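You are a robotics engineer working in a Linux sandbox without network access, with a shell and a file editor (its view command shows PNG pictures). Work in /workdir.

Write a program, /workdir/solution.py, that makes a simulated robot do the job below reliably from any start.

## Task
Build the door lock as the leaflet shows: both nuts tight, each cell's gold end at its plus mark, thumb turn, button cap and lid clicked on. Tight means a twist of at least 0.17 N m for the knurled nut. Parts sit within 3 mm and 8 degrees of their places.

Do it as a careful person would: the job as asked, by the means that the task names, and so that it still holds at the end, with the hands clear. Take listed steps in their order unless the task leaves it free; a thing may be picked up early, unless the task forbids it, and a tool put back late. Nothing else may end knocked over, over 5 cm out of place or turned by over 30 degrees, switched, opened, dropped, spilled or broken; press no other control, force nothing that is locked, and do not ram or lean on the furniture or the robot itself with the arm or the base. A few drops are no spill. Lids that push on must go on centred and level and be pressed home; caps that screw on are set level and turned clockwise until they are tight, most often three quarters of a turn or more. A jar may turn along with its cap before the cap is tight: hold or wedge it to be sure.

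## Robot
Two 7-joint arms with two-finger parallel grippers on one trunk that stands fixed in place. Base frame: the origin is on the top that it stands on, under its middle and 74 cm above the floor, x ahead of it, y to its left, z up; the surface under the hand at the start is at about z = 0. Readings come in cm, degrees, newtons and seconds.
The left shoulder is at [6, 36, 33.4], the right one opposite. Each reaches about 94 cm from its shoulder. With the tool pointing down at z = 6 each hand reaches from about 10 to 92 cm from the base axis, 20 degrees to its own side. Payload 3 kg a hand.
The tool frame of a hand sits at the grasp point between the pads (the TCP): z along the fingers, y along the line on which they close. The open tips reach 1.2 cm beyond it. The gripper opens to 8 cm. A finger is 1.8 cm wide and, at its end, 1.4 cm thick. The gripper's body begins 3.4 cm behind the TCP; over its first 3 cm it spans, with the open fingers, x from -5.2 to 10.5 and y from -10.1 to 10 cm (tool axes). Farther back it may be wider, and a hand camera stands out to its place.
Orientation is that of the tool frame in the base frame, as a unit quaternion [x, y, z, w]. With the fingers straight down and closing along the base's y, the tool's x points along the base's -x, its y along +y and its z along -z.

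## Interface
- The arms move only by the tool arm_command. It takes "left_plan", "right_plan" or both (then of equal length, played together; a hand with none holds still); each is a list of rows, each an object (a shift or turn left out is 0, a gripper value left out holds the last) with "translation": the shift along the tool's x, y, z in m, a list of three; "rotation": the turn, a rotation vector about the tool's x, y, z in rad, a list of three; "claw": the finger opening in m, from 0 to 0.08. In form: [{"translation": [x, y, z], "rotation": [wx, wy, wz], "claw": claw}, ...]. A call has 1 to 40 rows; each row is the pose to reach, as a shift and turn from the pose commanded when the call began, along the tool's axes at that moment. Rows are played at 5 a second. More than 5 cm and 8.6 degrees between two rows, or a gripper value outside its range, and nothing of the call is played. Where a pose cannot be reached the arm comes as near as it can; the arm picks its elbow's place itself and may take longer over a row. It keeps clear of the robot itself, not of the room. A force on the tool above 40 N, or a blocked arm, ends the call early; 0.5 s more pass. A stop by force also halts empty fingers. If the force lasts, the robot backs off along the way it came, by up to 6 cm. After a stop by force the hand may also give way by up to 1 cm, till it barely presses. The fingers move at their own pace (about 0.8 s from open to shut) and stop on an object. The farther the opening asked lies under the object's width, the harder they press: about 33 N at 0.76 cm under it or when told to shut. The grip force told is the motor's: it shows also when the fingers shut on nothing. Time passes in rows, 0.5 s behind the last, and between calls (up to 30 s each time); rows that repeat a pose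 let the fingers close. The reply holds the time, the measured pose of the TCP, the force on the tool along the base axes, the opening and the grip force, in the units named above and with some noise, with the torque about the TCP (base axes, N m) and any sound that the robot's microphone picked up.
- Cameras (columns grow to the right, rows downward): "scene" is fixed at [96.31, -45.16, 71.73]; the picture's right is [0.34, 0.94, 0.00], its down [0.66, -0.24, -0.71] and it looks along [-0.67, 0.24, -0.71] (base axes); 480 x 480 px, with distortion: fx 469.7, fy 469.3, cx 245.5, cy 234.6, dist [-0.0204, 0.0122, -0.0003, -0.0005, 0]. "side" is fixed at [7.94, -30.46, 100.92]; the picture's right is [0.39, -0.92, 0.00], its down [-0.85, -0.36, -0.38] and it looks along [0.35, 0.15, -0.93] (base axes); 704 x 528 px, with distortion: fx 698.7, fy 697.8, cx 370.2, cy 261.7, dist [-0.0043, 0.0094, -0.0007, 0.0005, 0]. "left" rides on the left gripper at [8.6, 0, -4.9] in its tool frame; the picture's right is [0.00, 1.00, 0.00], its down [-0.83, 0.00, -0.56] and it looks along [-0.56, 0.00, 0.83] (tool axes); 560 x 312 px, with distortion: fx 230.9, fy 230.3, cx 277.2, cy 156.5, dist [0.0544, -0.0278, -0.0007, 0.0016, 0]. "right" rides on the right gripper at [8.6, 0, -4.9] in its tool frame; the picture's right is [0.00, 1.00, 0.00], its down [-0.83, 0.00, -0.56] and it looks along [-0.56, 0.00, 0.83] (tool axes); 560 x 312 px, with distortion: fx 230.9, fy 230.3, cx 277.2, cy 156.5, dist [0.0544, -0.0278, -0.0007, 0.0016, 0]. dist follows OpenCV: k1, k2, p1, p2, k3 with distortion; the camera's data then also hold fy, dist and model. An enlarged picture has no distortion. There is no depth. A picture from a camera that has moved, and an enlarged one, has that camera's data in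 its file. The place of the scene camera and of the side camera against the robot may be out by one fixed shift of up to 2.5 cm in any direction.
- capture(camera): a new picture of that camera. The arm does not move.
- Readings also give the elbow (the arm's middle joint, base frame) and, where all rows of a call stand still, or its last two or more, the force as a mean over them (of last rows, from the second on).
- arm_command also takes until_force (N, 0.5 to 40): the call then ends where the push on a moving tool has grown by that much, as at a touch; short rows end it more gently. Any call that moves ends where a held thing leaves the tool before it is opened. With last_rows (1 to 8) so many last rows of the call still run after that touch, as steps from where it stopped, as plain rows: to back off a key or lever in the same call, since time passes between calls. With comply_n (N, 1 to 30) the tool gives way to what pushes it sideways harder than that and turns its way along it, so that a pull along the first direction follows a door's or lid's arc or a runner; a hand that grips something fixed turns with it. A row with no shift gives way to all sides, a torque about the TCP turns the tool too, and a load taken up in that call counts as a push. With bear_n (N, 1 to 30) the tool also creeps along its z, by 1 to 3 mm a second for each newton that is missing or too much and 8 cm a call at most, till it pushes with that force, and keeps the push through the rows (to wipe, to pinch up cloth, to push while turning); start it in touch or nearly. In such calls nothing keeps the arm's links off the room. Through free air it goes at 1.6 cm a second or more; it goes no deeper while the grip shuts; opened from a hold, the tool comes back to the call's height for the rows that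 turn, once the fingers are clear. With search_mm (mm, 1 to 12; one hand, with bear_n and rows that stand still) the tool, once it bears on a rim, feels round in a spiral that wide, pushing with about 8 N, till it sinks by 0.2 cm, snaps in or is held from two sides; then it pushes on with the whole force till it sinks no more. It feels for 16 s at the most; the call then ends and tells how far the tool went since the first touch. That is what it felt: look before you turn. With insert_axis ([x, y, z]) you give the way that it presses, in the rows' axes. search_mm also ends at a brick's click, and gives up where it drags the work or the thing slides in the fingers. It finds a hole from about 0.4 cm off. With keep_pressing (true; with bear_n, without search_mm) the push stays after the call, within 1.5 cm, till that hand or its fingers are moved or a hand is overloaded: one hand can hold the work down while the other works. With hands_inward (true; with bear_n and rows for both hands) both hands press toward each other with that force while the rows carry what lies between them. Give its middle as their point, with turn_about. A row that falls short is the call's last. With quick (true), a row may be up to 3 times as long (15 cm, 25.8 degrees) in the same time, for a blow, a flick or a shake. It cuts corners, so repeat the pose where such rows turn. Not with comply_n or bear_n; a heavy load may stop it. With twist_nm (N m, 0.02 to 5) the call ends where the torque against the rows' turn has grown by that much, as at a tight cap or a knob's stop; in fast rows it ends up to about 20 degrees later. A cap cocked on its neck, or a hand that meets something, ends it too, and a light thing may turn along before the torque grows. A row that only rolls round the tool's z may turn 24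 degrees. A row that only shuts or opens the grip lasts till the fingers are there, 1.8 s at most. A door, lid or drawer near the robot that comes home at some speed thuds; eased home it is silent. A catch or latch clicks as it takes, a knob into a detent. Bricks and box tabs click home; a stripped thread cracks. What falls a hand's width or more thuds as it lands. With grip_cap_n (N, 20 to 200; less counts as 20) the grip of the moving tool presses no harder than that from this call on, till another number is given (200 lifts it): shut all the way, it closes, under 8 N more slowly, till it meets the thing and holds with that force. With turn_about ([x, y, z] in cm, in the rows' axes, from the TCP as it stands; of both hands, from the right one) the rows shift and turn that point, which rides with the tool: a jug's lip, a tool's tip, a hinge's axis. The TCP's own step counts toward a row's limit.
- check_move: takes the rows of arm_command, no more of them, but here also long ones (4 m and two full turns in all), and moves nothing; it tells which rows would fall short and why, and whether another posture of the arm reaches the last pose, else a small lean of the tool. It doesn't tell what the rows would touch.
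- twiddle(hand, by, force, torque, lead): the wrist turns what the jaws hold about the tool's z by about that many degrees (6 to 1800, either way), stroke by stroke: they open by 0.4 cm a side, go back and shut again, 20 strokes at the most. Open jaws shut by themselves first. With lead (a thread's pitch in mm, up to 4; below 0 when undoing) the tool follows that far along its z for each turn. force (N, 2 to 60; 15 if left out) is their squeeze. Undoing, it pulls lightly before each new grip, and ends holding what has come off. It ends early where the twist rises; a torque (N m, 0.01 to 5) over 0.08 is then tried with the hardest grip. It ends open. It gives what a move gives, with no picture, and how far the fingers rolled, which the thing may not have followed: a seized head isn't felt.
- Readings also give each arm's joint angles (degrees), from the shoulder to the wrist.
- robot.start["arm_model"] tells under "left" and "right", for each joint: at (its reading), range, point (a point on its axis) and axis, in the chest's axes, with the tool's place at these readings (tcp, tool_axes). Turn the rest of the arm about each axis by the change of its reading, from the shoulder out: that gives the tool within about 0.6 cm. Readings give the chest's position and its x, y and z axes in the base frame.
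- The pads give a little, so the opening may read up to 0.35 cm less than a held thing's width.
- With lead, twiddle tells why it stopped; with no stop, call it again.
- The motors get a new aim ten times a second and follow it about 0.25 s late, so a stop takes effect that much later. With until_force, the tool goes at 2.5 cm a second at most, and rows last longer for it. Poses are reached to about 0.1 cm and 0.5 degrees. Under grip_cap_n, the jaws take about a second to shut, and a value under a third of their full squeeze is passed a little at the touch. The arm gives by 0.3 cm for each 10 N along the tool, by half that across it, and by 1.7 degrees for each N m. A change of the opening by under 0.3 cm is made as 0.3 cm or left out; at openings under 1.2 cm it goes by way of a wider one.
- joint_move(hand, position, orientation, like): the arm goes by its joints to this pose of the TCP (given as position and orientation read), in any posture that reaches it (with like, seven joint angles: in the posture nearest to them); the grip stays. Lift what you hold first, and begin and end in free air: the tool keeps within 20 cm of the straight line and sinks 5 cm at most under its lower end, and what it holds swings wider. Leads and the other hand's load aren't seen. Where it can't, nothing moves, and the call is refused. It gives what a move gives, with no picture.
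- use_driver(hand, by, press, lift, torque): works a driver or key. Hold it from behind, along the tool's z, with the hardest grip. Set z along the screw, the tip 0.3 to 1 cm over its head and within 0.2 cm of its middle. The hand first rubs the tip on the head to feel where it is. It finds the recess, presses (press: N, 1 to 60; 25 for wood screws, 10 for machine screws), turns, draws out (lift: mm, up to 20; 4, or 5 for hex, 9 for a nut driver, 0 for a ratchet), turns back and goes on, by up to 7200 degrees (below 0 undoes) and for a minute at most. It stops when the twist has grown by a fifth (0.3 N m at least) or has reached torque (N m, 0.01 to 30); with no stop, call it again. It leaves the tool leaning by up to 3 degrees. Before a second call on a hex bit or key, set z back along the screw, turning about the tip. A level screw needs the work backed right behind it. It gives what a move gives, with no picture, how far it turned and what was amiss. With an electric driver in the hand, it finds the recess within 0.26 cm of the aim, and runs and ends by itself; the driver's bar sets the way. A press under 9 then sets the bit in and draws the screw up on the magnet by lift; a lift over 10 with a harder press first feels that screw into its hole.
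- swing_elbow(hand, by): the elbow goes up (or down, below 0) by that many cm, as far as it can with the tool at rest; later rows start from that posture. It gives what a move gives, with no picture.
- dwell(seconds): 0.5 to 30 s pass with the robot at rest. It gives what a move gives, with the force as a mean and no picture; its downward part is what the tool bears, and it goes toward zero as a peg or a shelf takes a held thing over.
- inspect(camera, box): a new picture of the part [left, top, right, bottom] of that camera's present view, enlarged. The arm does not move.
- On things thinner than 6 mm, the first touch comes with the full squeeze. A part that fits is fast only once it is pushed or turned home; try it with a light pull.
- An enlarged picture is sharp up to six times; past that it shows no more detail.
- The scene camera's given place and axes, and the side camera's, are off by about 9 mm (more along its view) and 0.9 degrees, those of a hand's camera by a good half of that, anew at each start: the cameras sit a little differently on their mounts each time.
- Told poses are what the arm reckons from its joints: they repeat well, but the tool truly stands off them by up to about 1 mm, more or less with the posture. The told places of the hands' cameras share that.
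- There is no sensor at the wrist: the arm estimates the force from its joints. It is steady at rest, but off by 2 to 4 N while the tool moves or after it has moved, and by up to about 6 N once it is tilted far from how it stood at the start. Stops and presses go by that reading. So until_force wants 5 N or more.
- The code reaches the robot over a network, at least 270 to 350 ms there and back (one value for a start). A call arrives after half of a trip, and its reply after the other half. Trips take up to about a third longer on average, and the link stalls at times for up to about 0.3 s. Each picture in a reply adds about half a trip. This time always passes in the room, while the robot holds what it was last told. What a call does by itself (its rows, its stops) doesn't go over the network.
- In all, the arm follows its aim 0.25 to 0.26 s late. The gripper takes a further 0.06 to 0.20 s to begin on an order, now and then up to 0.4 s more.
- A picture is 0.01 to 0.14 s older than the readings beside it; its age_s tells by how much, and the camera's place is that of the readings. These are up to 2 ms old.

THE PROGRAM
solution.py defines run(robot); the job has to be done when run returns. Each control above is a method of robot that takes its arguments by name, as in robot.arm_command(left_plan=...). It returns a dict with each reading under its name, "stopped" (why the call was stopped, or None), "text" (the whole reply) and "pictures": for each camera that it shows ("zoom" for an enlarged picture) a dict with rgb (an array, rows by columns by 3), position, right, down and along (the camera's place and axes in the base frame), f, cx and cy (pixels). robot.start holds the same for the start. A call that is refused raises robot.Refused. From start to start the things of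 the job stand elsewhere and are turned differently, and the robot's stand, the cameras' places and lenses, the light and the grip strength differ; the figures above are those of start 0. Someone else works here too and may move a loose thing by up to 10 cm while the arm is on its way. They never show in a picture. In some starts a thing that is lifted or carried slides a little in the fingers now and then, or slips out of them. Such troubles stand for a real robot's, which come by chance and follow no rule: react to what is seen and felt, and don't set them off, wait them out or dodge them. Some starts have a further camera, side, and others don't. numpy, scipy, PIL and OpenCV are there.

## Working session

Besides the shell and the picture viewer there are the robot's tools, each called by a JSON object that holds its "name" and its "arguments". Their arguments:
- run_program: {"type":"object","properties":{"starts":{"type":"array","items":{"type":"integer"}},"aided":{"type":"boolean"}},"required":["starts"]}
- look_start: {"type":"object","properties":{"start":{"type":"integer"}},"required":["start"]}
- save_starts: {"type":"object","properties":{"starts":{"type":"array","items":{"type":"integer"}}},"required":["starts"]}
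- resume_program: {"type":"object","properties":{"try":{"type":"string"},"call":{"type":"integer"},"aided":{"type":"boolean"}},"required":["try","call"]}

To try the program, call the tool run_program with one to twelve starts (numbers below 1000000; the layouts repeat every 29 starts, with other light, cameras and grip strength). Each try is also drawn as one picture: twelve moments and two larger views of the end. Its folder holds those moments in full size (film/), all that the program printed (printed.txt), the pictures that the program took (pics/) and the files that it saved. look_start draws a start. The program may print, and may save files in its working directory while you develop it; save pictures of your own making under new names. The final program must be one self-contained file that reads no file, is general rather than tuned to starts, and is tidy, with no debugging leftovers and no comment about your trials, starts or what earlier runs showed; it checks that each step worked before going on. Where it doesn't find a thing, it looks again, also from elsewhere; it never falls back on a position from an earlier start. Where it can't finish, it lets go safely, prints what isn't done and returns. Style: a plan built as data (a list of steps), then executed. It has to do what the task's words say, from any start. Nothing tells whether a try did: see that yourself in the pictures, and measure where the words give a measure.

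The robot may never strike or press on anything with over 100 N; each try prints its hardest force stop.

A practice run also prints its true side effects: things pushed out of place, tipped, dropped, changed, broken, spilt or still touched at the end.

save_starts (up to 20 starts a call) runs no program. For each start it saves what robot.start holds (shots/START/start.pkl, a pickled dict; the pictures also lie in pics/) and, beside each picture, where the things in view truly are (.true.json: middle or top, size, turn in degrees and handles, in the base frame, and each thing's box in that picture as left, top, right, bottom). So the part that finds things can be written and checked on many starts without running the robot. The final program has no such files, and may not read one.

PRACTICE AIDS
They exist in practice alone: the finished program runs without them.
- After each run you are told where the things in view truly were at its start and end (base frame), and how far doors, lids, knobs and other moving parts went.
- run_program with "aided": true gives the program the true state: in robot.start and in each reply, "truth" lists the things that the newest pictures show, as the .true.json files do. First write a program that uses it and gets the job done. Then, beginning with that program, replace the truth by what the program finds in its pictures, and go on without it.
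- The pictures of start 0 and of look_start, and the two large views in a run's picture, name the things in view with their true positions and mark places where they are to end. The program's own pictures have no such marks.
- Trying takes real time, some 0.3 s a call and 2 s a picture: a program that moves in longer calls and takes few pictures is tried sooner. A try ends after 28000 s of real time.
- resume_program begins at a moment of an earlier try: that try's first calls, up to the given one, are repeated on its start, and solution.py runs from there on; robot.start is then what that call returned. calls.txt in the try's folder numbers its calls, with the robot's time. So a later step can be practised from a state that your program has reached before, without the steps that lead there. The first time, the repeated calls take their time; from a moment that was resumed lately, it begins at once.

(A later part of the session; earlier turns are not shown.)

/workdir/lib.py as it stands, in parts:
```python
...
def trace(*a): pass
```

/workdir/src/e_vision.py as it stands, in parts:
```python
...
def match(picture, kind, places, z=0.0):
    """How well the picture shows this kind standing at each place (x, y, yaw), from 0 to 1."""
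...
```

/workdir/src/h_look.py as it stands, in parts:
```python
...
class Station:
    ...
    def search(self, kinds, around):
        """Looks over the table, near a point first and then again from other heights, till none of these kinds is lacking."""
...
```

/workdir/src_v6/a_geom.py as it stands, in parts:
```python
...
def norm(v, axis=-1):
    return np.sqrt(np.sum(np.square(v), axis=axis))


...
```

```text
Trouble with the thumb turn: the left hand did not get where it was sent.
Trouble with the thumb turn: the left hand did not get where it was sent.
Trouble with the thumb turn: the left hand did not get where it was sent.
Trouble with the thumb turn: the left hand did not get where it was sent.
Trouble with the thumb turn: the left hand did not get where it was sent.
Trouble with the thumb turn: the left hand did not get where it was sent.
Trouble with the thumb turn: the left hand did not get where it was sent.
Trouble with the thumb turn: the left hand did not get where it was sent.
GAVEUP thumb turn the thumb turn could not be fitted
Trouble with the lid: test drop.
The lock is built.

start 14: the program ran to its end; ended at 3009 s after 1446 calls; force stops 0; side effects: none; picture: runs/037_start14/film.png
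truly, at the start (base frame, cm): dead bolt middle [48.4, -23.6, 0.7], turned 45.0 degrees; round buzzer middle [55.6, -27.8, 0.7], turned 11.0 degrees; worm motor middle [25.9, -23.2, 0.9], turned -46.0 degrees; large gear middle [20.7, -2.1, 0.8], turned 133.0 degrees; small gear middle [5.4, -19.4, 0.8], turned -69.0 degrees; circuit board middle [13.0, -1.8, 0.8], turned -129.0 degrees; lock cover middle [67.4, -32.0, 2.3], turned 41.0 degrees; teal cell middle [27.3, 9.4, 0.7], turned -167.0 degrees; teal cell middle [33.0, 2.9, 1.2], turned -52.0 degrees; teal cell middle [39.5, 6.5, 0.7], turned 15.0 degrees; teal cell middle [37.8, -3.1, 1.2], turned -52.0 degrees; knurled nut middle [43.8, -37.8, 0.7], turned 28.0 degrees; knurled nut middle [48.5, -32.1, 0.7], turned -82.0 degrees; thumb turn middle [60.8, -13.4, 1.1], turned 122.0 degrees; red button cap middle [50.9, -26.6, 0.6], turned -36.0 degrees; battery lid middle [47.1, -7.2, 1.6], turned 35.0 degrees
truly, at the end (base frame, cm): dead bolt middle [35.6, -24.2, 2.3], turned -45.0 degrees; round buzzer middle [39.2, -18.2, 2.3], turned 114.0 degrees; worm motor middle [35.1, -15.6, 2.5], turned -45.0 degrees; large gear middle [35.0, -18.7, 3.0], turned -134.0 degrees; small gear middle [37.6, -20.3, 3.0], turned -84.0 degrees; circuit board middle [30.0, -19.7, 3.0], turned -45.0 degrees; lock cover middle [34.4, -19.5, 3.9], turned -45.0 degrees; teal cell middle [28.8, -13.9, 2.3], turned -45.0 degrees; teal cell middle [26.3, -11.4, 2.3], turned 135.0 degrees; teal cell middle [27.6, -12.6, 2.3], turned -45.0 degrees; teal cell middle [25.0, -10.1, 2.3], turned -45.0 degrees; knurled nut middle [43.8, -37.8, 0.7], turned 28.0 degrees; knurled nut middle [48.5, -32.1, 0.7], turned -82.0 degrees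; thumb turn middle [60.8, -13.4, 1.1], turned 122.0 degrees; red button cap middle [50.9, -26.6, 0.6], turned -36.0 degrees; battery lid middle [47.0, -7.2, 1.6], turned 34.0 degrees
Trouble with the cell: it is not under the hand.
Trouble with the cell: test drop.
Trouble with the cell: the hand met something.
Trouble with the bolt: test drop.
Trouble with the bolt: the hand met something.
Trouble with the bolt: the hand met something.
Trouble with the bolt: it does not lie as it did.
Trouble with the board: test drop.
Trouble with the large gear: test drop.
Trouble with the large gear: there is no room for the fingers.
Trouble with the small gear: test drop.
Trouble with the cover: test drop.
Trouble with the cover: the left hand did not get where it was sent.
GAVEUP cover the cover could not be fitted
Stopped: the cover could not be fitted.
Not done: cover, nut, nut, button cap, thumb turn, lid

start 17: the program ran to its end; ended at 2330 s after 1018 calls; force stops 0; side effects: none; picture: runs/037_start17/film.png
truly, at the start (base frame, cm): dead bolt middle [41.2, -40.4, 0.7], turned 159.0 degrees; round buzzer middle [19.2, -26.5, 0.7], turned -151.0 degrees; worm motor middle [15.9, -2.1, 0.9], turned 68.0 degrees; large gear middle [26.6, -26.2, 0.8], turned 112.0 degrees; small gear middle [20.0, -22.1, 0.8], turned -66.0 degrees; circuit board middle [10.1, -12.1, 0.8], turned -106.0 degrees; lock cover middle [64.6, -30.8, 2.3], turned 41.0 degrees; teal cell middle [23.9, -2.4, 0.7], turned 156.0 degrees; teal cell middle [27.3, 12.8, 0.7], turned 14.0 degrees; teal cell middle [34.1, -5.2, 0.7], turned -132.0 degrees; teal cell middle [39.4, 4.4, 0.7], turned -160.0 degrees; knurled nut middle [49.2, -44.4, 0.7], turned 59.0 degrees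; knurled nut middle [50.9, -39.1, 0.7], turned 162.0 degrees; thumb turn middle [54.2, -17.1, 1.1], turned -23.0 degrees; red button cap middle [43.7, -16.7, 0.6], turned 37.0 degrees; battery lid middle [46.0, -6.6, 1.6], turned -47.0 degrees
truly, at the end (base frame, cm): dead bolt middle [41.2, -40.4, 0.7], turned 159.0 degrees; round buzzer middle [29.4, -36.6, 0.7], turned -2.0 degrees; worm motor middle [15.9, -2.1, 0.9], turned 68.0 degrees; large gear middle [26.6, -26.2, 0.8], turned 112.0 degrees; small gear middle [20.0, -22.1, 0.8], turned -66.0 degrees; circuit board middle [10.1, -12.1, 0.8], turned -106.0 degrees; lock cover middle [64.6, -30.8, 2.3], turned 41.0 degrees; teal cell middle [27.5, -12.7, 2.3], turned -45.0 degrees; teal cell middle [28.4, -16.9, 2.3], turned -54.0 degrees; teal cell middle [24.9, -10.2, 2.3], turned -44.0 degrees; teal cell middle [26.3, -11.4, 2.3], turned 135.0 degrees; knurled nut middle [49.2, -44.4, 0.7], turned 59.0 degrees; knurled nut middle [50.9, -39.1, 0.7], turned 162.0 degrees; thumb turn middle [54.2, -17.1, 1.1], turned -23.0 degrees; red button cap middle [43.7, -16.7, 0.6], turned 37.0 degrees; battery lid middle [46.0, -6.6, 1.6], turned -47.0 degrees
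left hand did not get where it was sent.
Trouble with the small gear: the left hand did not get where it was sent.
Trouble with the small gear: the left hand did not get where it was sent.
Trouble with the small gear: the left hand did not get where it was sent.
Trouble with the small gear: the left hand did not get where it was sent.
Trouble with the small gear: the left hand did not get where it was sent.
Trouble with the small gear: the left hand did not get where it was sent.
Trouble with the small gear: the left hand did not get where it was sent.
Trouble with the small gear: the left hand did not get where it was sent.
Trouble with the small gear: the left hand did not get where it was sent.
Trouble with the small gear: the left hand did not get where it was sent.
Trouble with the small gear: the left hand did not get where it was sent.
Trouble with the small gear: the left hand did not get where it was sent.
GAVEUP small gear the small gear could not be fitted
Trouble with the cover: the left hand did not get where it was sent.
Trouble with the cover: the left hand did not get where it was sent.
Trouble with the cover: the left hand did not get where it was sent.
Trouble with the cover: the left hand did not get where it was sent.
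Trouble with the cover: the left hand did not get where it was sent.
Trouble with the cover: the left hand did not get where it was sent.
Trouble with the cover: the left hand did not get where it was sent.
Trouble with the cover: the left hand did not get where it was sent.
Trouble with the cover: the left hand did not get where it was sent.
Trouble with the cover: the left hand did not get where it was sent.
Trouble with the cover: the left hand did not get where it was sent.
Trouble with the cover: the left hand did not get where it was sent.
Trouble with the cover: the left hand did not get where it was sent.
Trouble with the cover: the left hand did not get where it was sent.
Trouble with the cover: the left hand did not get where it was sent.
Trouble with the cover: the left hand did not get where it was sent.
Trouble with the cover: the left hand did not get where it was sent.
Trouble with the cover: the left hand did not get where it was sent.
Trouble with the cover: the left hand did not get where it was sent.
Trouble with the cover: the left hand did not get where it was sent.
GAVEUP cover the cover could not be fitted
Stopped: the cover could not be fitted.
Not done: cover, nut, nut, button cap, thumb turn, lid

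start 23: the program ran to its end; ended at 4177 s after 1915 calls; force stops 0; side effects: none; picture: runs/037_start23/film.png
truly, at the start (base frame, cm): dead bolt middle [20.4, -24.4, 0.7], turned 152.0 degrees; round buzzer middle [56.4, -12.5, 0.7], turned 172.0 degrees; worm motor middle [10.7, 10.3, 0.9], turned 88.0 degrees; large gear middle [23.7, -2.9, 0.8], turned 168.0 degrees; small gear middle [43.7, 1.4, 0.8], turned 23.0 degrees; circuit board middle [8.1, -15.4, 0.8], turned -42.0 degrees; lock cover middle [59.3, -28.7, 2.3], turned -68.0 degrees; teal cell middle [10.3, 0.1, 0.7], turned 129.0 degrees; teal cell middle [32.2, 5.3, 1.2], turned -54.0 degrees; teal cell middle [15.1, -5.8, 0.7], turned 112.0 degrees; teal cell middle [36.7, -0.9, 1.2], turned -54.0 degrees; knurled nut middle [35.8, -46.4, 0.7], turned 148.0 degrees; knurled nut middle [48.2, -49.1, 0.7], turned -16.0 degrees; thumb turn middle [41.9, -33.4, 1.1], turned 177.0 degrees; red button cap middle [43.0, -26.3, 0.6], turned 149.0 degrees; battery lid middle [42.3, -7.6, 1.6], turned -30.0 degrees
truly, at the end (base frame, cm): dead bolt middle [35.7, -24.2, 2.3], turned -45.0 degrees; round buzzer middle [39.2, -18.3, 2.3], turned 52.0 degrees; worm motor middle [42.7, -12.0, 2.5], turned -117.0 degrees; large gear middle [31.7, -17.8, 2.4], turned -158.0 degrees; small gear middle [37.6, -20.3, 3.0], turned -10.0 degrees; circuit board middle [29.9, -19.6, 3.0], turned -45.0 degrees; lock cover middle [34.4, -19.4, 3.9], turned -45.0 degrees; teal cell middle [28.8, -13.9, 2.3], turned 135.0 degrees; teal cell middle [26.2, -11.4, 2.3], turned 134.0 degrees; teal cell middle [27.5, -12.7, 2.3], turned -45.0 degrees; teal cell middle [24.9, -10.1,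 2.3], turned -44.0 degrees; knurled nut middle [31.2, -15.6, 5.7], turned 172.0 degrees; knurled nut middle [40.7, -20.2, 5.7], turned -77.0 degrees; thumb turn middle [65.0, -33.6, 1.1], turned -136.0 degrees; red button cap middle [29.4, -19.5, 5.6], turned 173.0 degrees; battery lid middle [26.9, -12.0, 3.2], turned -45.0 degrees
Trouble with the bolt: the left hand did not get where it was sent.
Trouble with the bolt: the right hand did not get where it was sent.
Trouble with the bolt: test drop.
Trouble with the board: test drop.
Trouble with the motor: test drop.
Trouble with the motor: it is not under the hand.
GAVEUP motor no hand can take the motor
Trouble with the large gear: test drop.
GAVEUP large gear the large gear is not to be found
Trouble with the cover: test drop.
Trouble with the nut: test drop.
Trouble with the nut: it does not go into its seat.
Trouble with the button cap: test drop.
Trouble with the button cap: it is not under the hand.
Trouble with the button cap: the left hand did not get where it was sent.
Trouble with the thumb turn: test drop.
Trouble with the thumb turn: the right hand did not get where it was sent.
GAVEUP thumb turn the thumb turn could not be fitted
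Trouble with the lid: test drop.
The lock is built.

start 24: the program ran to its end; ended at 3862 s after 1848 calls; force stops 0; side effects: none; picture: runs/037_start24/film.png
truly, at the start (base frame, cm): dead bolt middle [35.7, -39.7, 0.7], turned -82.0 degrees; round buzzer middle [61.0, -14.9, 0.7], turned -111.0 degrees; worm motor middle [37.5, 5.1, 0.9], turned 9.0 degrees; large gear middle [33.4, 10.7, 0.8], turned -92.0 degrees; small gear middle [17.4, 19.8, 0.8], turned -23.0 degrees; circuit board middle [15.0, 7.6, 0.8], turned 13.0 degrees; lock cover middle [68.2, -29.1, 2.3], turned 118.0 degrees; teal cell middle [14.9, -5.0, 0.7], turned 43.0 degrees; teal cell middle [31.4, -1.7, 1.0], turned -57.0 degrees; teal cell middle [25.4, -1.5, 0.7], turned -47.0 degrees; teal cell middle [37.0, -2.3, 1.2], turned -45.0 degrees; knurled nut middle [49.0, -28.5, 0.7], turned -37.0 degrees; knurled nut middle [29.8, -46.6, 0.7], turned 162.0 degrees; thumb turn middle [55.1, -17.2, 1.1], turned 124.0 degrees; red button cap middle [48.9, -15.1, 0.6], turned -55.0 degrees; battery lid middle [46.0, -5.7, 1.6], turned -58.0 degrees
truly, at the end (base frame, cm): dead bolt middle [35.7, -24.3, 2.3], turned -45.0 degrees; round buzzer middle [37.2, -18.5, 2.3], turned -19.0 degrees; worm motor middle [35.1, -15.8, 2.5], turned -45.0 degrees; large gear middle [35.0, -18.7, 3.0], turned 98.0 degrees; small gear middle [37.6, -20.2, 3.0], turned 24.0 degrees; circuit board middle [30.0, -19.7, 3.0], turned -46.0 degrees; lock cover middle [34.4, -19.6, 3.9], turned -45.0 degrees; teal cell middle [26.3, -11.4, 2.3], turned 135.0 degrees; teal cell middle [27.5, -12.7, 2.3], turned -45.0 degrees; teal cell middle [28.8, -13.9, 2.3], turned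 -46.0 degrees; teal cell middle [24.9, -10.2, 2.3], turned -44.0 degrees; knurled nut middle [31.2, -15.6, 5.7], turned -31.0 degrees; knurled nut middle [40.7, -20.2, 5.7], turned 18.0 degrees; thumb turn middle [35.0, -18.7, 7.3], turned 135.0 degrees; red button cap middle [29.3, -19.6, 5.6], turned 75.0 degrees; battery lid middle [26.9, -12.0, 3.2], turned -45.0 degrees
Trouble with the cell: test drop.
Trouble with the buzzer: test drop.
GAVEUP buzzer no hand can take the buzzer
Trouble with the board: test drop.
Trouble with the motor: test drop.
Trouble with the large gear: test drop.
Trouble with the large gear: it is not under the hand.
Trouble with the large gear: it is not under the hand.
Trouble with the large gear: it does not go into its seat.
Trouble with the large gear: it does not go into its seat.
Trouble with the large gear: it does not go into its seat.
Trouble with the large gear: it does not go into its seat.
Trouble with the large gear: it does not go into its seat.
Trouble with the large gear: it does not go into its seat.
Trouble with the large gear: it does not go into its seat.
Trouble with the nut: test drop.
Trouble with the nut: the left hand did not get where it was sent.
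Trouble with the nut: test drop.
Trouble with the button cap: test drop.
The lock is built.

start 25: the program ran to its end; ended at 5049 s after 2269 calls; force stops 0; side effects: none; picture: runs/037_start25/film.png
truly, at the start (base frame, cm): dead bolt middle [20.1, -26.1, 0.7], turned -150.0 degrees; round buzzer middle [42.7, -50.8, 0.7], turned 90.0 degrees; worm motor middle [16.0, -3.6, 0.9], turned -38.0 degrees; large gear middle [24.7, 18.8, 0.8], turned 18.0 degrees; small gear middle [8.3, -18.8, 0.8], turned 132.0 degrees; circuit board middle [21.2, 12.7, 0.8], turned 114.0 degrees; lock cover middle [68.7, -29.2, 2.3], turned -154.0 degrees; teal cell middle [20.5, -0.9, 0.7], turned 52.0 degrees; teal cell middle [37.0, 6.0, 0.7], turned 38.0 degrees; teal cell middle [34.1, -4.9, 1.0], turned 150.0 degrees; teal cell middle [41.5, -0.2, 0.7], turned 48.0 degrees; knurled nut middle [34.1, -38.9, 0.7], turned 114.0 degrees; knurled nut middle [54.2, -41.3, 0.7], turned -47.0 degrees; thumb turn middle [55.2, -25.2, 1.1], turned 153.0 degrees; red button cap middle [57.6, -13.3, 0.6], turned -90.0 degrees; battery lid middle [45.0, -12.5, 1.6], turned 56.0 degrees
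truly, at the end (base frame, cm): dead bolt middle [39.4, -33.4, 0.7], turned -90.0 degrees; round buzzer middle [39.2, -18.2, 2.3], turned -48.0 degrees; worm motor middle [33.0, -17.8, 2.5], turned -78.0 degrees; large gear middle [35.1, -18.8, 3.0], turned -55.0 degrees; circuit board middle [30.0, -19.7, 3.0], turned -45.0 degrees; lock cover middle [34.9, -20.4, 5.5], turned -32.0 degrees; teal cell middle [25.0, -10.2, 2.3], turned -45.0 degrees; teal cell middle [28.8, -13.9, 2.3], turned 135.0 degrees; teal cell middle [27.5, -12.7, 2.3], turned -44.0 degrees; teal cell middle [26.3, -11.4, 2.3], turned 135.0 degrees; knurled nut middle [34.1, -38.9, 0.7], turned 114.0 degrees; knurled nut middle [54.2, -41.3, 0.7], turned -47.0 degrees; thumb turn middle [55.2, -25.2, 1.1], turned 153.0 degrees; red button cap middle [57.6, -13.3, 0.6], turned -90.0 degrees; battery lid middle [45.0, -12.5, 1.6], turned 56.0 degrees
Trouble with the cell: test drop.
Trouble with the cell: test drop.
Trouble with the cell: test drop.
Trouble with the buzzer: test drop.
Trouble with the buzzer: no free way for the left arm.
Trouble with the buzzer: it does not lie as it did.
Trouble with the bolt: test drop.
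Trouble with the bolt: the left hand did not get where it was sent.
Trouble with the bolt: it is not under the hand.
Trouble with the bolt: the fingers did not get it right.
Trouble with the bolt: the fingers did not get it right.
Trouble with the bolt: the fingers did not get it right.
Trouble with the bolt: it is not under the hand.
Trouble with the bolt: it is not under the hand.
Trouble with the bolt: it is not under the hand.
Trouble with the bolt: it is not under the hand.
Trouble with the bolt: it is not under the hand.
Trouble with the bolt: it is not under the hand.
Trouble with the bolt: the fingers did not get it right.
Trouble with the bolt: it is not under the hand.
Trouble with the bolt: it is not under the hand.
Trouble with the bolt: it is not under the hand.
Trouble with the bolt: it is not under the hand.
Trouble with the bolt: it is not under the hand.
Trouble with the bolt: it is not under the hand.
GAVEUP bolt the bolt could not be fitted
Trouble with the board: test drop.
Trouble with the motor: test drop.
Trouble with the motor: the hand met something.
GAVEUP motor no hand can take the motor
Trouble with the large gear: the right arm was stopped on its way.
Trouble with the large gear: it does not go into its seat.
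Trouble with the large gear: it does not go into its seat.
Trouble with the large gear: it does not go into its seat.
Trouble with the large gear: it does not go into its seat.
Trouble with the large gear: it does not go into its seat.
Trouble with the large gear: it does not go into its seat.
Trouble with the large gear: it does not go into its seat.
Trouble with the small gear: test drop.
Trouble with the cover: test drop.
Trouble with the cover: the left hand did not get where it was sent.
GAVEUP cover the cover could not be fitted
Stopped: the cover could not be fitted.
Not done: cover, nut, nut, button cap, thumb turn, lid

start 26: the program ran to its end; ended at 4419 s after 2030 calls; force stops 0; side effects: none; picture: runs/037_start26/film.png
truly, at the start (base frame, cm): dead bolt middle [41.6, -40.9, 0.7], turned -57.0 degrees; round buzzer middle [20.4, -22.4, 0.7], turned 28.0 degrees; worm motor middle [10.2, 11.0, 0.9], turned 130.0 degrees; large gear middle [54.4, -17.0, 0.8], turned 171.0 degrees; small gear middle [22.6, 10.9, 0.8], turned 123.0 degrees; circuit board middle [17.9, 4.1, 0.8], turned 115.0 degrees; lock cover middle [72.3, -26.4, 2.3], turned -153.0 degrees; teal cell middle [20.7, -4.0, 0.7], turned -158.0 degrees; teal cell middle [35.8, 11.2, 0.7], turned -142.0 degrees; teal cell middle [34.3, 0.4, 1.2], turned -45.0 degrees; teal cell middle [25.5, -0.5, 0.7], turned -25.0 degrees; knurled nut middle [54.1, -25.2, 0.7], turned 44.0 degrees; knurled nut middle [48.7, -34.3, 0.7], turned -44.0 degrees; thumb turn middle [53.7, -7.0, 1.1], turned 48.0 degrees; red button cap middle [56.9, -30.7, 0.6], turned -44.0 degrees; battery lid middle [43.5, -7.4, 1.6], turned -45.0 degrees
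truly, at the end (base frame, cm): dead bolt middle [35.8, -24.3, 2.3], turned -45.0 degrees; worm motor middle [35.1, -15.7, 2.5], turned -45.0 degrees; large gear middle [35.0, -18.7, 3.0], turned -66.0 degrees; small gear middle [37.6, -20.3, 3.0], turned -48.0 degrees; circuit board middle [30.0, -19.6, 3.0], turned -45.0 degrees; lock cover middle [34.4, -19.5, 3.9], turned -45.0 degrees; teal cell middle [28.8, -13.9, 2.3], turned 135.0 degrees; teal cell middle [26.2, -11.4, 2.3], turned 136.0 degrees; teal cell middle [25.0, -10.2, 2.3], turned -45.0 degrees; teal cell middle [27.5, -12.7, 2.3], turned -45.0 degrees; knurled nut middle [40.7, -20.2, 5.7], turned 14.0 degrees; knurled nut middle [31.2, -15.6, 5.7], turned -60.0 degrees; thumb turn middle [35.0, -18.7, 7.3], turned -45.0 degrees; red button cap middle [29.4, -19.6, 5.6], turned -72.0 degrees; battery lid middle [26.9, -12.0, 3.2], turned 135.0 degrees
Trouble with the cell: the hand met something.
Trouble with the cell: the hand met something.
Trouble with the cell: the hand met something.
Trouble with the cell: the hand met something.
Trouble with the cell: the hand met something.
Trouble with the cell: the hand met something.
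Trouble with the cell: the hand met something.
Trouble with the cell: the hand met something.
Trouble with the cell: test drop.
Trouble with the buzzer: test drop.
Trouble with the bolt: test drop.
Trouble with the large gear: test drop.
Trouble with the large gear: it does not lie as it did.
Trouble with the large gear: it is not under the hand.
Trouble with the large gear: it is not under the hand.
Trouble with the large gear: the hand met something.
Trouble with the large gear: it is not under the hand.
Trouble with the large gear: it is not under the hand.
Trouble with the cover: test drop.
Trouble with the cover: it is not under the hand.
Trouble with the nut: test drop.
Trouble with the nut: it does not lie as it did.
Trouble with the nut: it does not go into its seat.
Trouble with the nut: it does not lie as it did.
Trouble with the button cap: test drop.
Trouble with the thumb turn: test drop.
Trouble with the lid: test drop.
Trouble with the lid: it is not under the hand.
Trouble with the lid: it is not under the hand.
Trouble with the lid: it is not under the hand.
Trouble with the lid: it is not under the hand.
Trouble with the lid: it is not under the hand.
The lock is built.

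start 0: the program ran to its end; ended at 6447 s after 2961 calls; force stops 0; side effects: none; picture: runs/037_start0/film.png
truly, at the start (base frame, cm): dead bolt middle [28.7, -31.3, 0.7], turned -139.0 degrees; round buzzer middle [45.9, -28.9, 0.7], turned -72.0 degrees; worm motor middle [10.7, 4.1, 0.9], turned -37.0 degrees; large gear middle [14.5, -2.9, 0.8], turned -180.0 degrees; small gear middle [14.2, 10.2, 0.8], turned 46.0 degrees; circuit board middle [12.3, -10.2, 0.8], turned -30.0 degrees; lock cover middle [49.5, -51.3, 2.3], turned -156.0 degrees; teal cell middle [32.4, 13.5, 0.7], turned -160.0 degrees; teal cell middle [38.0, 8.2, 0.7], turned -147.0 degrees; teal cell middle [45.6, 0.3, 0.7], turned 60.0 degrees; teal cell middle [36.4, -1.3, 1.2], turned -53.0 degrees; knurled nut middle [51.1, -37.2, 0.7], turned 109.0 degrees; knurled nut middle [65.9, -31.8, 0.7], turned 31.0 degrees; thumb turn middle [49.8, -24.8, 1.1], turned 134.0 degrees; red button cap middle [52.4, -29.4, 0.6], turned 50.0 degrees; battery lid middle [43.4, -10.4, 1.6], turned -41.0 degrees
truly, at the end (base frame, cm): dead bolt middle [35.8, -24.3, 2.3], turned -47.0 degrees; round buzzer middle [39.1, -18.3, 2.3], turned -52.0 degrees; worm motor middle [35.2, -15.7, 2.5], turned -45.0 degrees; large gear middle [35.0, -18.7, 3.0], turned 8.0 degrees; small gear middle [37.6, -20.3, 3.0], turned 121.0 degrees; circuit board middle [56.9, -16.4, 0.8], turned 1.0 degrees; lock cover middle [34.4, -19.5, 3.9], turned -45.0 degrees; teal cell middle [27.5, -12.7, 2.3], turned -45.0 degrees; teal cell middle [26.3, -11.3, 2.3], turned -46.0 degrees; teal cell middle [31.4, -18.7, 2.9], turned -53.0 degrees; teal cell middle [25.0, -10.1, 2.3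], turned -44.0 degrees; knurled nut middle [31.2, -15.6, 5.7], turned 113.0 degrees; knurled nut middle [40.7, -20.2, 5.7], turned 88.0 degrees; thumb turn middle [35.0, -18.7, 7.3], turned 135.0 degrees; red button cap middle [29.4, -19.5, 5.6], turned 174.0 degrees; battery lid middle [26.9, -12.0, 3.2], turned 135.0 degrees
Trouble with the cell: test drop.
Trouble with the cell: it is not under the hand.
Trouble with the cell: it is not under the hand.
Trouble with the cell: it is not under the hand.
Trouble with the cell: it is not under the hand.
Trouble with the cell: it is not under the hand.
Trouble with the cell: it is not under the hand.
Trouble with the cell: it is not under the hand.
Trouble with the cell: it is not under the hand.
Trouble with the cell: it is not under the hand.
Trouble with the cell: it is not under the hand.
Trouble with the cell: it is not under the hand.
Trouble with the cell: it is not under the hand.
GAVEUP cell no hand can take the cell
Trouble with the buzzer: test drop.
Trouble with the board: test drop.
Trouble with the board: it does not go into its seat.
Trouble with the board: it does not go into its seat.
Trouble with the board: it does not go into its seat.
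Trouble with the board: it does not go into its seat.
Trouble with the board: it does not go into its seat.
Trouble with the board: it does not go into its seat.
Trouble with the board: it does not go into its seat.
Trouble with the board: it does not go into its seat.
Trouble with the board: it does not go into its seat.
Trouble with the board: it does not go into its seat.
Trouble with the board: it does not go into its seat.
Trouble with the board: it does not go into its seat.
Trouble with the board: it does not go into its seat.
Trouble with the board: it does not go into its seat.
Trouble with the board: it does not go into its seat.
Trouble with the board: the left hand did not get where it was sent.
Trouble with the board: it does not go into its seat.
Trouble with the board: it does not go into its seat.
GAVEUP board the board could not be fitted
Trouble with the motor: test drop.
Trouble with the motor: the hand met something.
Trouble with the motor: the hand met something.
Trouble with the motor: the hand met something.
Trouble with the motor: the hand met something.
Trouble with the motor: the hand met something.
Trouble with the large gear: test drop.
Trouble with the small gear: test drop.
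Trouble with the cover: test drop.
Trouble with the nut: the right hand did not get where it was sent.
Trouble with the button cap: test drop.
Trouble with the button cap: it does not lie as it did.
Trouble with the thumb turn: test drop.
Trouble with the thumb turn: the left arm was stopped on its way.
The lock is built.

start 1: the program ran to its end; ended at 4960 s after 2274 calls; force stops 0; side effects: none; picture: runs/037_start1/film.png
truly, at the start (base frame, cm): dead bolt middle [31.1, -42.2, 0.7], turned -89.0 degrees; round buzzer middle [39.6, -33.0, 0.7], turned 2.0 degrees; worm motor middle [27.3, 12.5, 0.9], turned 42.0 degrees; large gear middle [20.4, 3.7, 0.8], turned 124.0 degrees; small gear middle [39.6, -9.5, 0.8], turned 177.0 degrees; circuit board middle [38.7, 2.7, 0.8], turned 80.0 degrees; lock cover middle [54.1, -60.4, 2.3], turned 11.0 degrees; teal cell middle [28.4, -3.9, 0.7], turned 77.0 degrees; teal cell middle [37.2, -4.5, 0.7], turned -136.0 degrees; teal cell middle [51.6, -13.3, 0.7], turned 99.0 degrees; teal cell middle [44.5, -17.8, 1.2], turned -90.0 degrees; knurled nut middle [33.0, -50.2, 0.7], turned 138.0 degrees; knurled nut middle [26.9, -62.4, 0.7], turned 78.0 degrees; thumb turn middle [40.0, -55.2, 1.1], turned -4.0 degrees; red button cap middle [43.9, -36.3, 0.6], turned 168.0 degrees; battery lid middle [47.0, -28.1, 1.6], turned -129.0 degrees
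truly, at the end (base frame, cm): dead bolt middle [32.5, -41.4, 1.0], turned -124.0 degrees; round buzzer middle [34.8, -30.6, 2.3], turned -129.0 degrees; worm motor middle [33.7, -25.9, 2.5], turned -90.0 degrees; large gear middle [31.5, -28.0, 3.0], turned -100.0 degrees; small gear middle [29.7, -39.2, 0.8], turned 84.0 degrees; circuit board middle [27.3, -25.2, 3.0], turned -92.0 degrees; lock cover middle [30.5, -28.1, 3.9], turned -90.0 degrees; teal cell middle [30.6, -16.6, 2.3], turned 90.0 degrees; teal cell middle [30.5, -18.4, 2.3], turned -90.0 degrees; teal cell middle [30.5, -20.2, 2.3], turned 90.0 degrees; teal cell middle [30.6, -14.8, 2.3], turned -89.0 degrees; knurled nut middle [31.0, -23.1, 5.7], turned 79.0 degrees; knurled nut middle [34.5, -33.1, 5.7], turned 175.0 degrees; thumb turn middle [31.5, -28.0, 7.3], turned 90.0 degrees; red button cap middle [26.9, -24.6, 5.6], turned 175.0 degrees; battery lid middle [30.5, -17.5, 3.2], turned 90.0 degrees
Trouble with the cell: test drop.
Trouble with the cell: the left hand did not get where it was sent.
Trouble with the bolt: the left hand did not get where it was sent.
Trouble with the bolt: the hand met something.
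Trouble with the bolt: the fingers did not get it right.
Trouble with the bolt: it is not under the hand.
Trouble with the bolt: it is not under the hand.
Trouble with the bolt: the hand met something.
Trouble with the bolt: the hand met something.
Trouble with the bolt: it is not under the hand.
Trouble with the bolt: it is not under the hand.
Trouble with the bolt: it is not under the hand.
Trouble with the bolt: it is not under the hand.
Trouble with the bolt: it is not under the hand.
Trouble with the bolt: the hand met something.
Trouble with the bolt: the hand met something.
Trouble with the bolt: it does not lie as it did.
Trouble with the bolt: it is not under the hand.
Trouble with the bolt: the fingers did not get it right.
Trouble with the bolt: it is not under the hand.
Trouble with the bolt: it is not under the hand.
Trouble with the bolt: it is not under the hand.
GAVEUP bolt the bolt could not be fitted
Trouble with the board: test drop.
Trouble with the motor: test drop.
Trouble with the small gear: test drop.
GAVEUP small gear no hand can take the small gear
Trouble with the cover: test drop.
Trouble with the cover: the left hand did not get where it was sent.
Trouble with the nut: test drop.
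Trouble with the nut: the right arm was stopped on its way.
Trouble with the nut: it is not under the hand.
Trouble with the nut: test drop.
Trouble with the button cap: test drop.
Trouble with the thumb turn: test drop.
Trouble with the lid: test drop.
The lock is built.

start 2: the program ran to its end; ended at 30 s after 19 calls; force stops 0; side effects: none; picture: runs/037_start2/film.png
truly, at the start (base frame, cm): dead bolt middle [21.8, -61.5, 0.7], turned -125.0 degrees; round buzzer middle [18.7, -31.4, 0.7], turned 175.0 degrees; worm motor middle [30.6, -2.1, 0.9], turned 19.0 degrees; large gear middle [59.3, 3.3, 0.8], turned -114.0 degrees; small gear middle [26.0, 11.9, 0.8], turned -86.0 degrees; circuit board middle [15.5, -11.0, 0.8], turned 27.0 degrees; lock cover middle [44.9, -53.8, 2.3], turned -138.0 degrees; teal cell middle [41.8, -7.0, 0.7], turned -175.0 degrees; teal cell middle [42.8, 3.1, 0.7], turned 175.0 degrees; teal cell middle [44.5, -14.0, 1.2], turned -90.0 degrees; teal cell middle [50.5, -11.1, 0.7], turned 17.0 degrees; knurled nut middle [25.0, -45.7, 0.7], turned 124.0 degrees; knurled nut middle [32.0, -54.8, 0.7], turned 45.0 degrees; thumb turn middle [30.9, -39.7, 1.1], turned -89.0 degrees; red button cap middle [37.6, -38.7, 0.6], turned 97.0 degrees; battery lid middle [45.9, -39.2, 1.6], turned -162.0 degrees
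truly, at the end (base frame, cm): dead bolt middle [21.8, -61.5, 0.7], turned -125.0 degrees; round buzzer middle [18.7, -31.4, 0.7], turned 175.0 degrees; worm motor middle [30.6, -2.1, 0.9], turned 19.0 degrees; large gear middle [59.3, 3.3, 0.8], turned -114.0 degrees; small gear middle [26.0, 11.9, 0.8], turned -86.0 degrees; circuit board middle [15.5, -11.0, 0.8], turned 27.0 degrees; lock cover middle [44.9, -53.8, 2.3], turned -138.0 degrees; teal cell middle [41.8, -7.0, 0.7], turned -175.0 degrees; teal cell middle [42.8, 3.1, 0.7], turned 175.0 degrees; teal cell middle [44.5, -14.0, 1.2], turned -90.0 degrees; teal cell middle [50.5, -11.1, 0.7], turned 17.0 degrees; knurled nut middle [25.0, -45.7, 0.7], turned 124.0 degrees; knurled nut middle [32.0, -54.8, 0.7], turned 45.0 degrees; thumb turn middle [30.9, -39.7, 1.1], turned -89.0 degrees; red button cap middle [37.6, -38.7, 0.6], turned 97.0 degrees; battery lid middle [45.9, -39.2, 1.6], turned -162.0 degrees
Stopped: the right camera does not show the base clearly.
Not done: cell, cell, cell, cell, buzzer, bolt, board, motor, large gear, small gear, cover, nut, nut, button cap, thumb turn, lid
```

```bash
cd /workdir && cat > t_epi.py <<'E'
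import sys,glob,re,ast,numpy as np
for d in sorted(glob.glob(f'/workdir/runs/{int(sys.argv[1]):03d}_*')):
    T=open(d+'/trace.txt').read().splitlines(); cur=None; out=[]
    for l in T:
        m=re.match(r'(\d+): *(.*)',l)
        if not m: continue
        c,t=m.groups()
        if t.startswith('DROPPED'):
            if cur is None: cur=[c,t.split('[')[0][8:].strip()+':']
            else: cur.append('D')
        elif cur is None: continue
        elif t.startswith('study'):
            t=t.replace('np.float64','')
            m=re.match(r"study (.*?) \[.*?\] (\d) (None|\(\(.*?\), \[.*?\], \d+\)) (\[.*?\]) (\[.*\])$",t); f=ast.literal_eval(m[3]); tr=ast.literal_eval(m[5])
            if f:
                e=min([np.linalg.norm(np.array(f[1])-x[0]) for x in tr] or [99]); cur.append(('S' if e<1.1 else 'X')+f'@{c}'*(e>=1.1 and sum(x[0]=='X' for x in cur)<1))
            else: cur.append('n'+f'@{c}'*(sum(x[0]=='n' for x in cur)<1))
        elif t.startswith('=='): cur.append({'direct':'d','relay':'>','righting':'^','clearing':'v'}[re.search('direct|relay|righting|clearing',t)[0]])
        elif t.startswith('!!') and 'look there' not in t and 'test drop' not in t:
            cur.append('!'+{'it is not under':'u','the hand met so':'m','the fingers did':'f','it does not lie':'l','it does not go ':'g','there is no roo':'r','it lies askew i':'a'}.get(t[12:27],'s' if 'sent' in t else '?'))
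        elif t.startswith(('seated','GAVEUP')):
            s=re.sub(r'(\S+(?: \S+){0,3}?)(?: \1){2,}',r'(\1)*',' '.join(cur)); out.append(s[:110]+(' OK' if t[0]=='s' else f' FAIL@{c}')); cur=None
    print(d.split('_')[-1]); [print('   ',o) for o in out]
E
python t_epi.py 37; cut -c1-250 runs/037_start2/trace.txt
```

```text
0: base [0.29, 0.44, 0.88, 0.88]
5: locate base [([1.2, -0.9, -0.8], 0.75, 0.84)]
5: locate leaflet [([-3.7, 0.8, 0.2], 0.48, 0.3)]
5:    !! trouble: the leaflet is not in view
5: base [0.29, 0.44, 0.8, 0.88]
7: locate base [([1.9, -0.2, 1.2], 0.45, 0.51)]
7: locate leaflet [([-0.3, 0.7, 0.1], 1.0, 0.43), ([-0.3, 0.7, 0.1], 1.0, 0.43)]
7: leaflet [-0.27 26.66 0.00 0.00 0.00 0.08]
10: locate base [([1.6, 0.1, -0.2], 0.4, 0.51), ([5.6, 0.1, -0.1], 0.28, 0.37)]
10:    !! trouble: the base is not in view
13: locate base [([1.6, 0.2, -0.1], 0.4, 0.53), ([6.1, 0.2, -0.1], 0.28, 0.37)]
13:    !! trouble: the base is not in view
16: locate base [([1.6, 0.2, -0.1], 0.4, 0.53), ([5.7, 0.2, -0.1], 0.27, 0.37)]
16:    !! trouble: the base is not in view
16:    !! trouble: the right camera does not show the base clearly
19: END cpu 3.81Traceback (most recent call last):
  File "/workdir/t_epi.py", line 16, in <module>
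    e=min([np.linalg.norm(np.array(f[1])-x[0]) for x in tr] or [99]); cur.append(('S' if e<1.1 else 'X')+f'@{c}'*(e>=1.1 and sum(x[0]=='X' for x in cur)<1))
                                                                                                         ~~~~~~~^^~~~~~~~~~~~~~~~~~~~~~~~~~~~~~~~~~~~~~~~~~
TypeError: can't multiply sequence by non-int of type 'numpy.bool'
```

```bash
cd /workdir && ls && wc -l src/* && ls runs | tail -20
```

```text
bad0.pkl
bad1.pkl
bad2.pkl
build.py
colours.py
dev.py
ed.py
exp
fh0.pkl
fh1.pkl
fh2.pkl
fitparts.py
fitplate.py
fitplate2.py
fitplate3.py
grab.py
lay.py
lib.py
m9.pkl
mkresume.py
mkset.py
mkset2.py
montage.py
o1.txt
o2.txt
ortho.py
pics
plate0.pkl
plate_cam.pkl
plate_tool.pkl
plates.pkl
probe_rows.pkl
runs
set_close.pkl
set_survey.pkl
shots
show.py
showplan.sh
solution.py
spots.pkl
src
src_v1
src_v2
src_v3
src_v4
src_v5
src_v6
start0
summ.py
t_a.py
t_align.py
t_align2.py
t_an.py
t_an2.py
t_an3.py
t_an4.py
t_an5.py
t_arm.py
t_arm2.py
t_b2.py
t_bad.py
t_base.py
t_bias.py
t_cal.py
t_cal2.py
t_col.py
t_cover.py
t_disc.py
t_epi.py
t_ex.py
t_fh.py
t_fing.py
t_fing2.py
t_fit.py
t_hist.py
t_id.py
t_leaf.py
t_mount.py
t_one.py
t_park.py
t_plan.py
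t_plan2.py
t_plates.py
t_probe.py
t_probe2.py
t_probe3.py
t_rack.py
t_rec.py
t_ref.py
t_rel.py
t_scale.py
t_scale2.py
t_spot.py
t_spot2.py
t_spread.py
t_why.py
t_x.py
t_y.py
truth.py
view
xlib.py
   238 src/a_geom.py
   137 src/b_arm.py
   302 src/c_motion.py
   257 src/d_shapes.py
   403 src/e_vision.py
    83 src/f_bench.py
   264 src/g_carry.py
   261 src/h_look.py
    50 src/i_steps.py
   346 src/j_work.py
  2341 total
033_start22
033_start27
033_start28
033_start8
033_start9
034_start10
035_start13
036_start16
037_start0
037_start1
037_start14
037_start17
037_start2
037_start23
037_start24
037_start25
037_start26
037_start28
037_start3
037_start5
```

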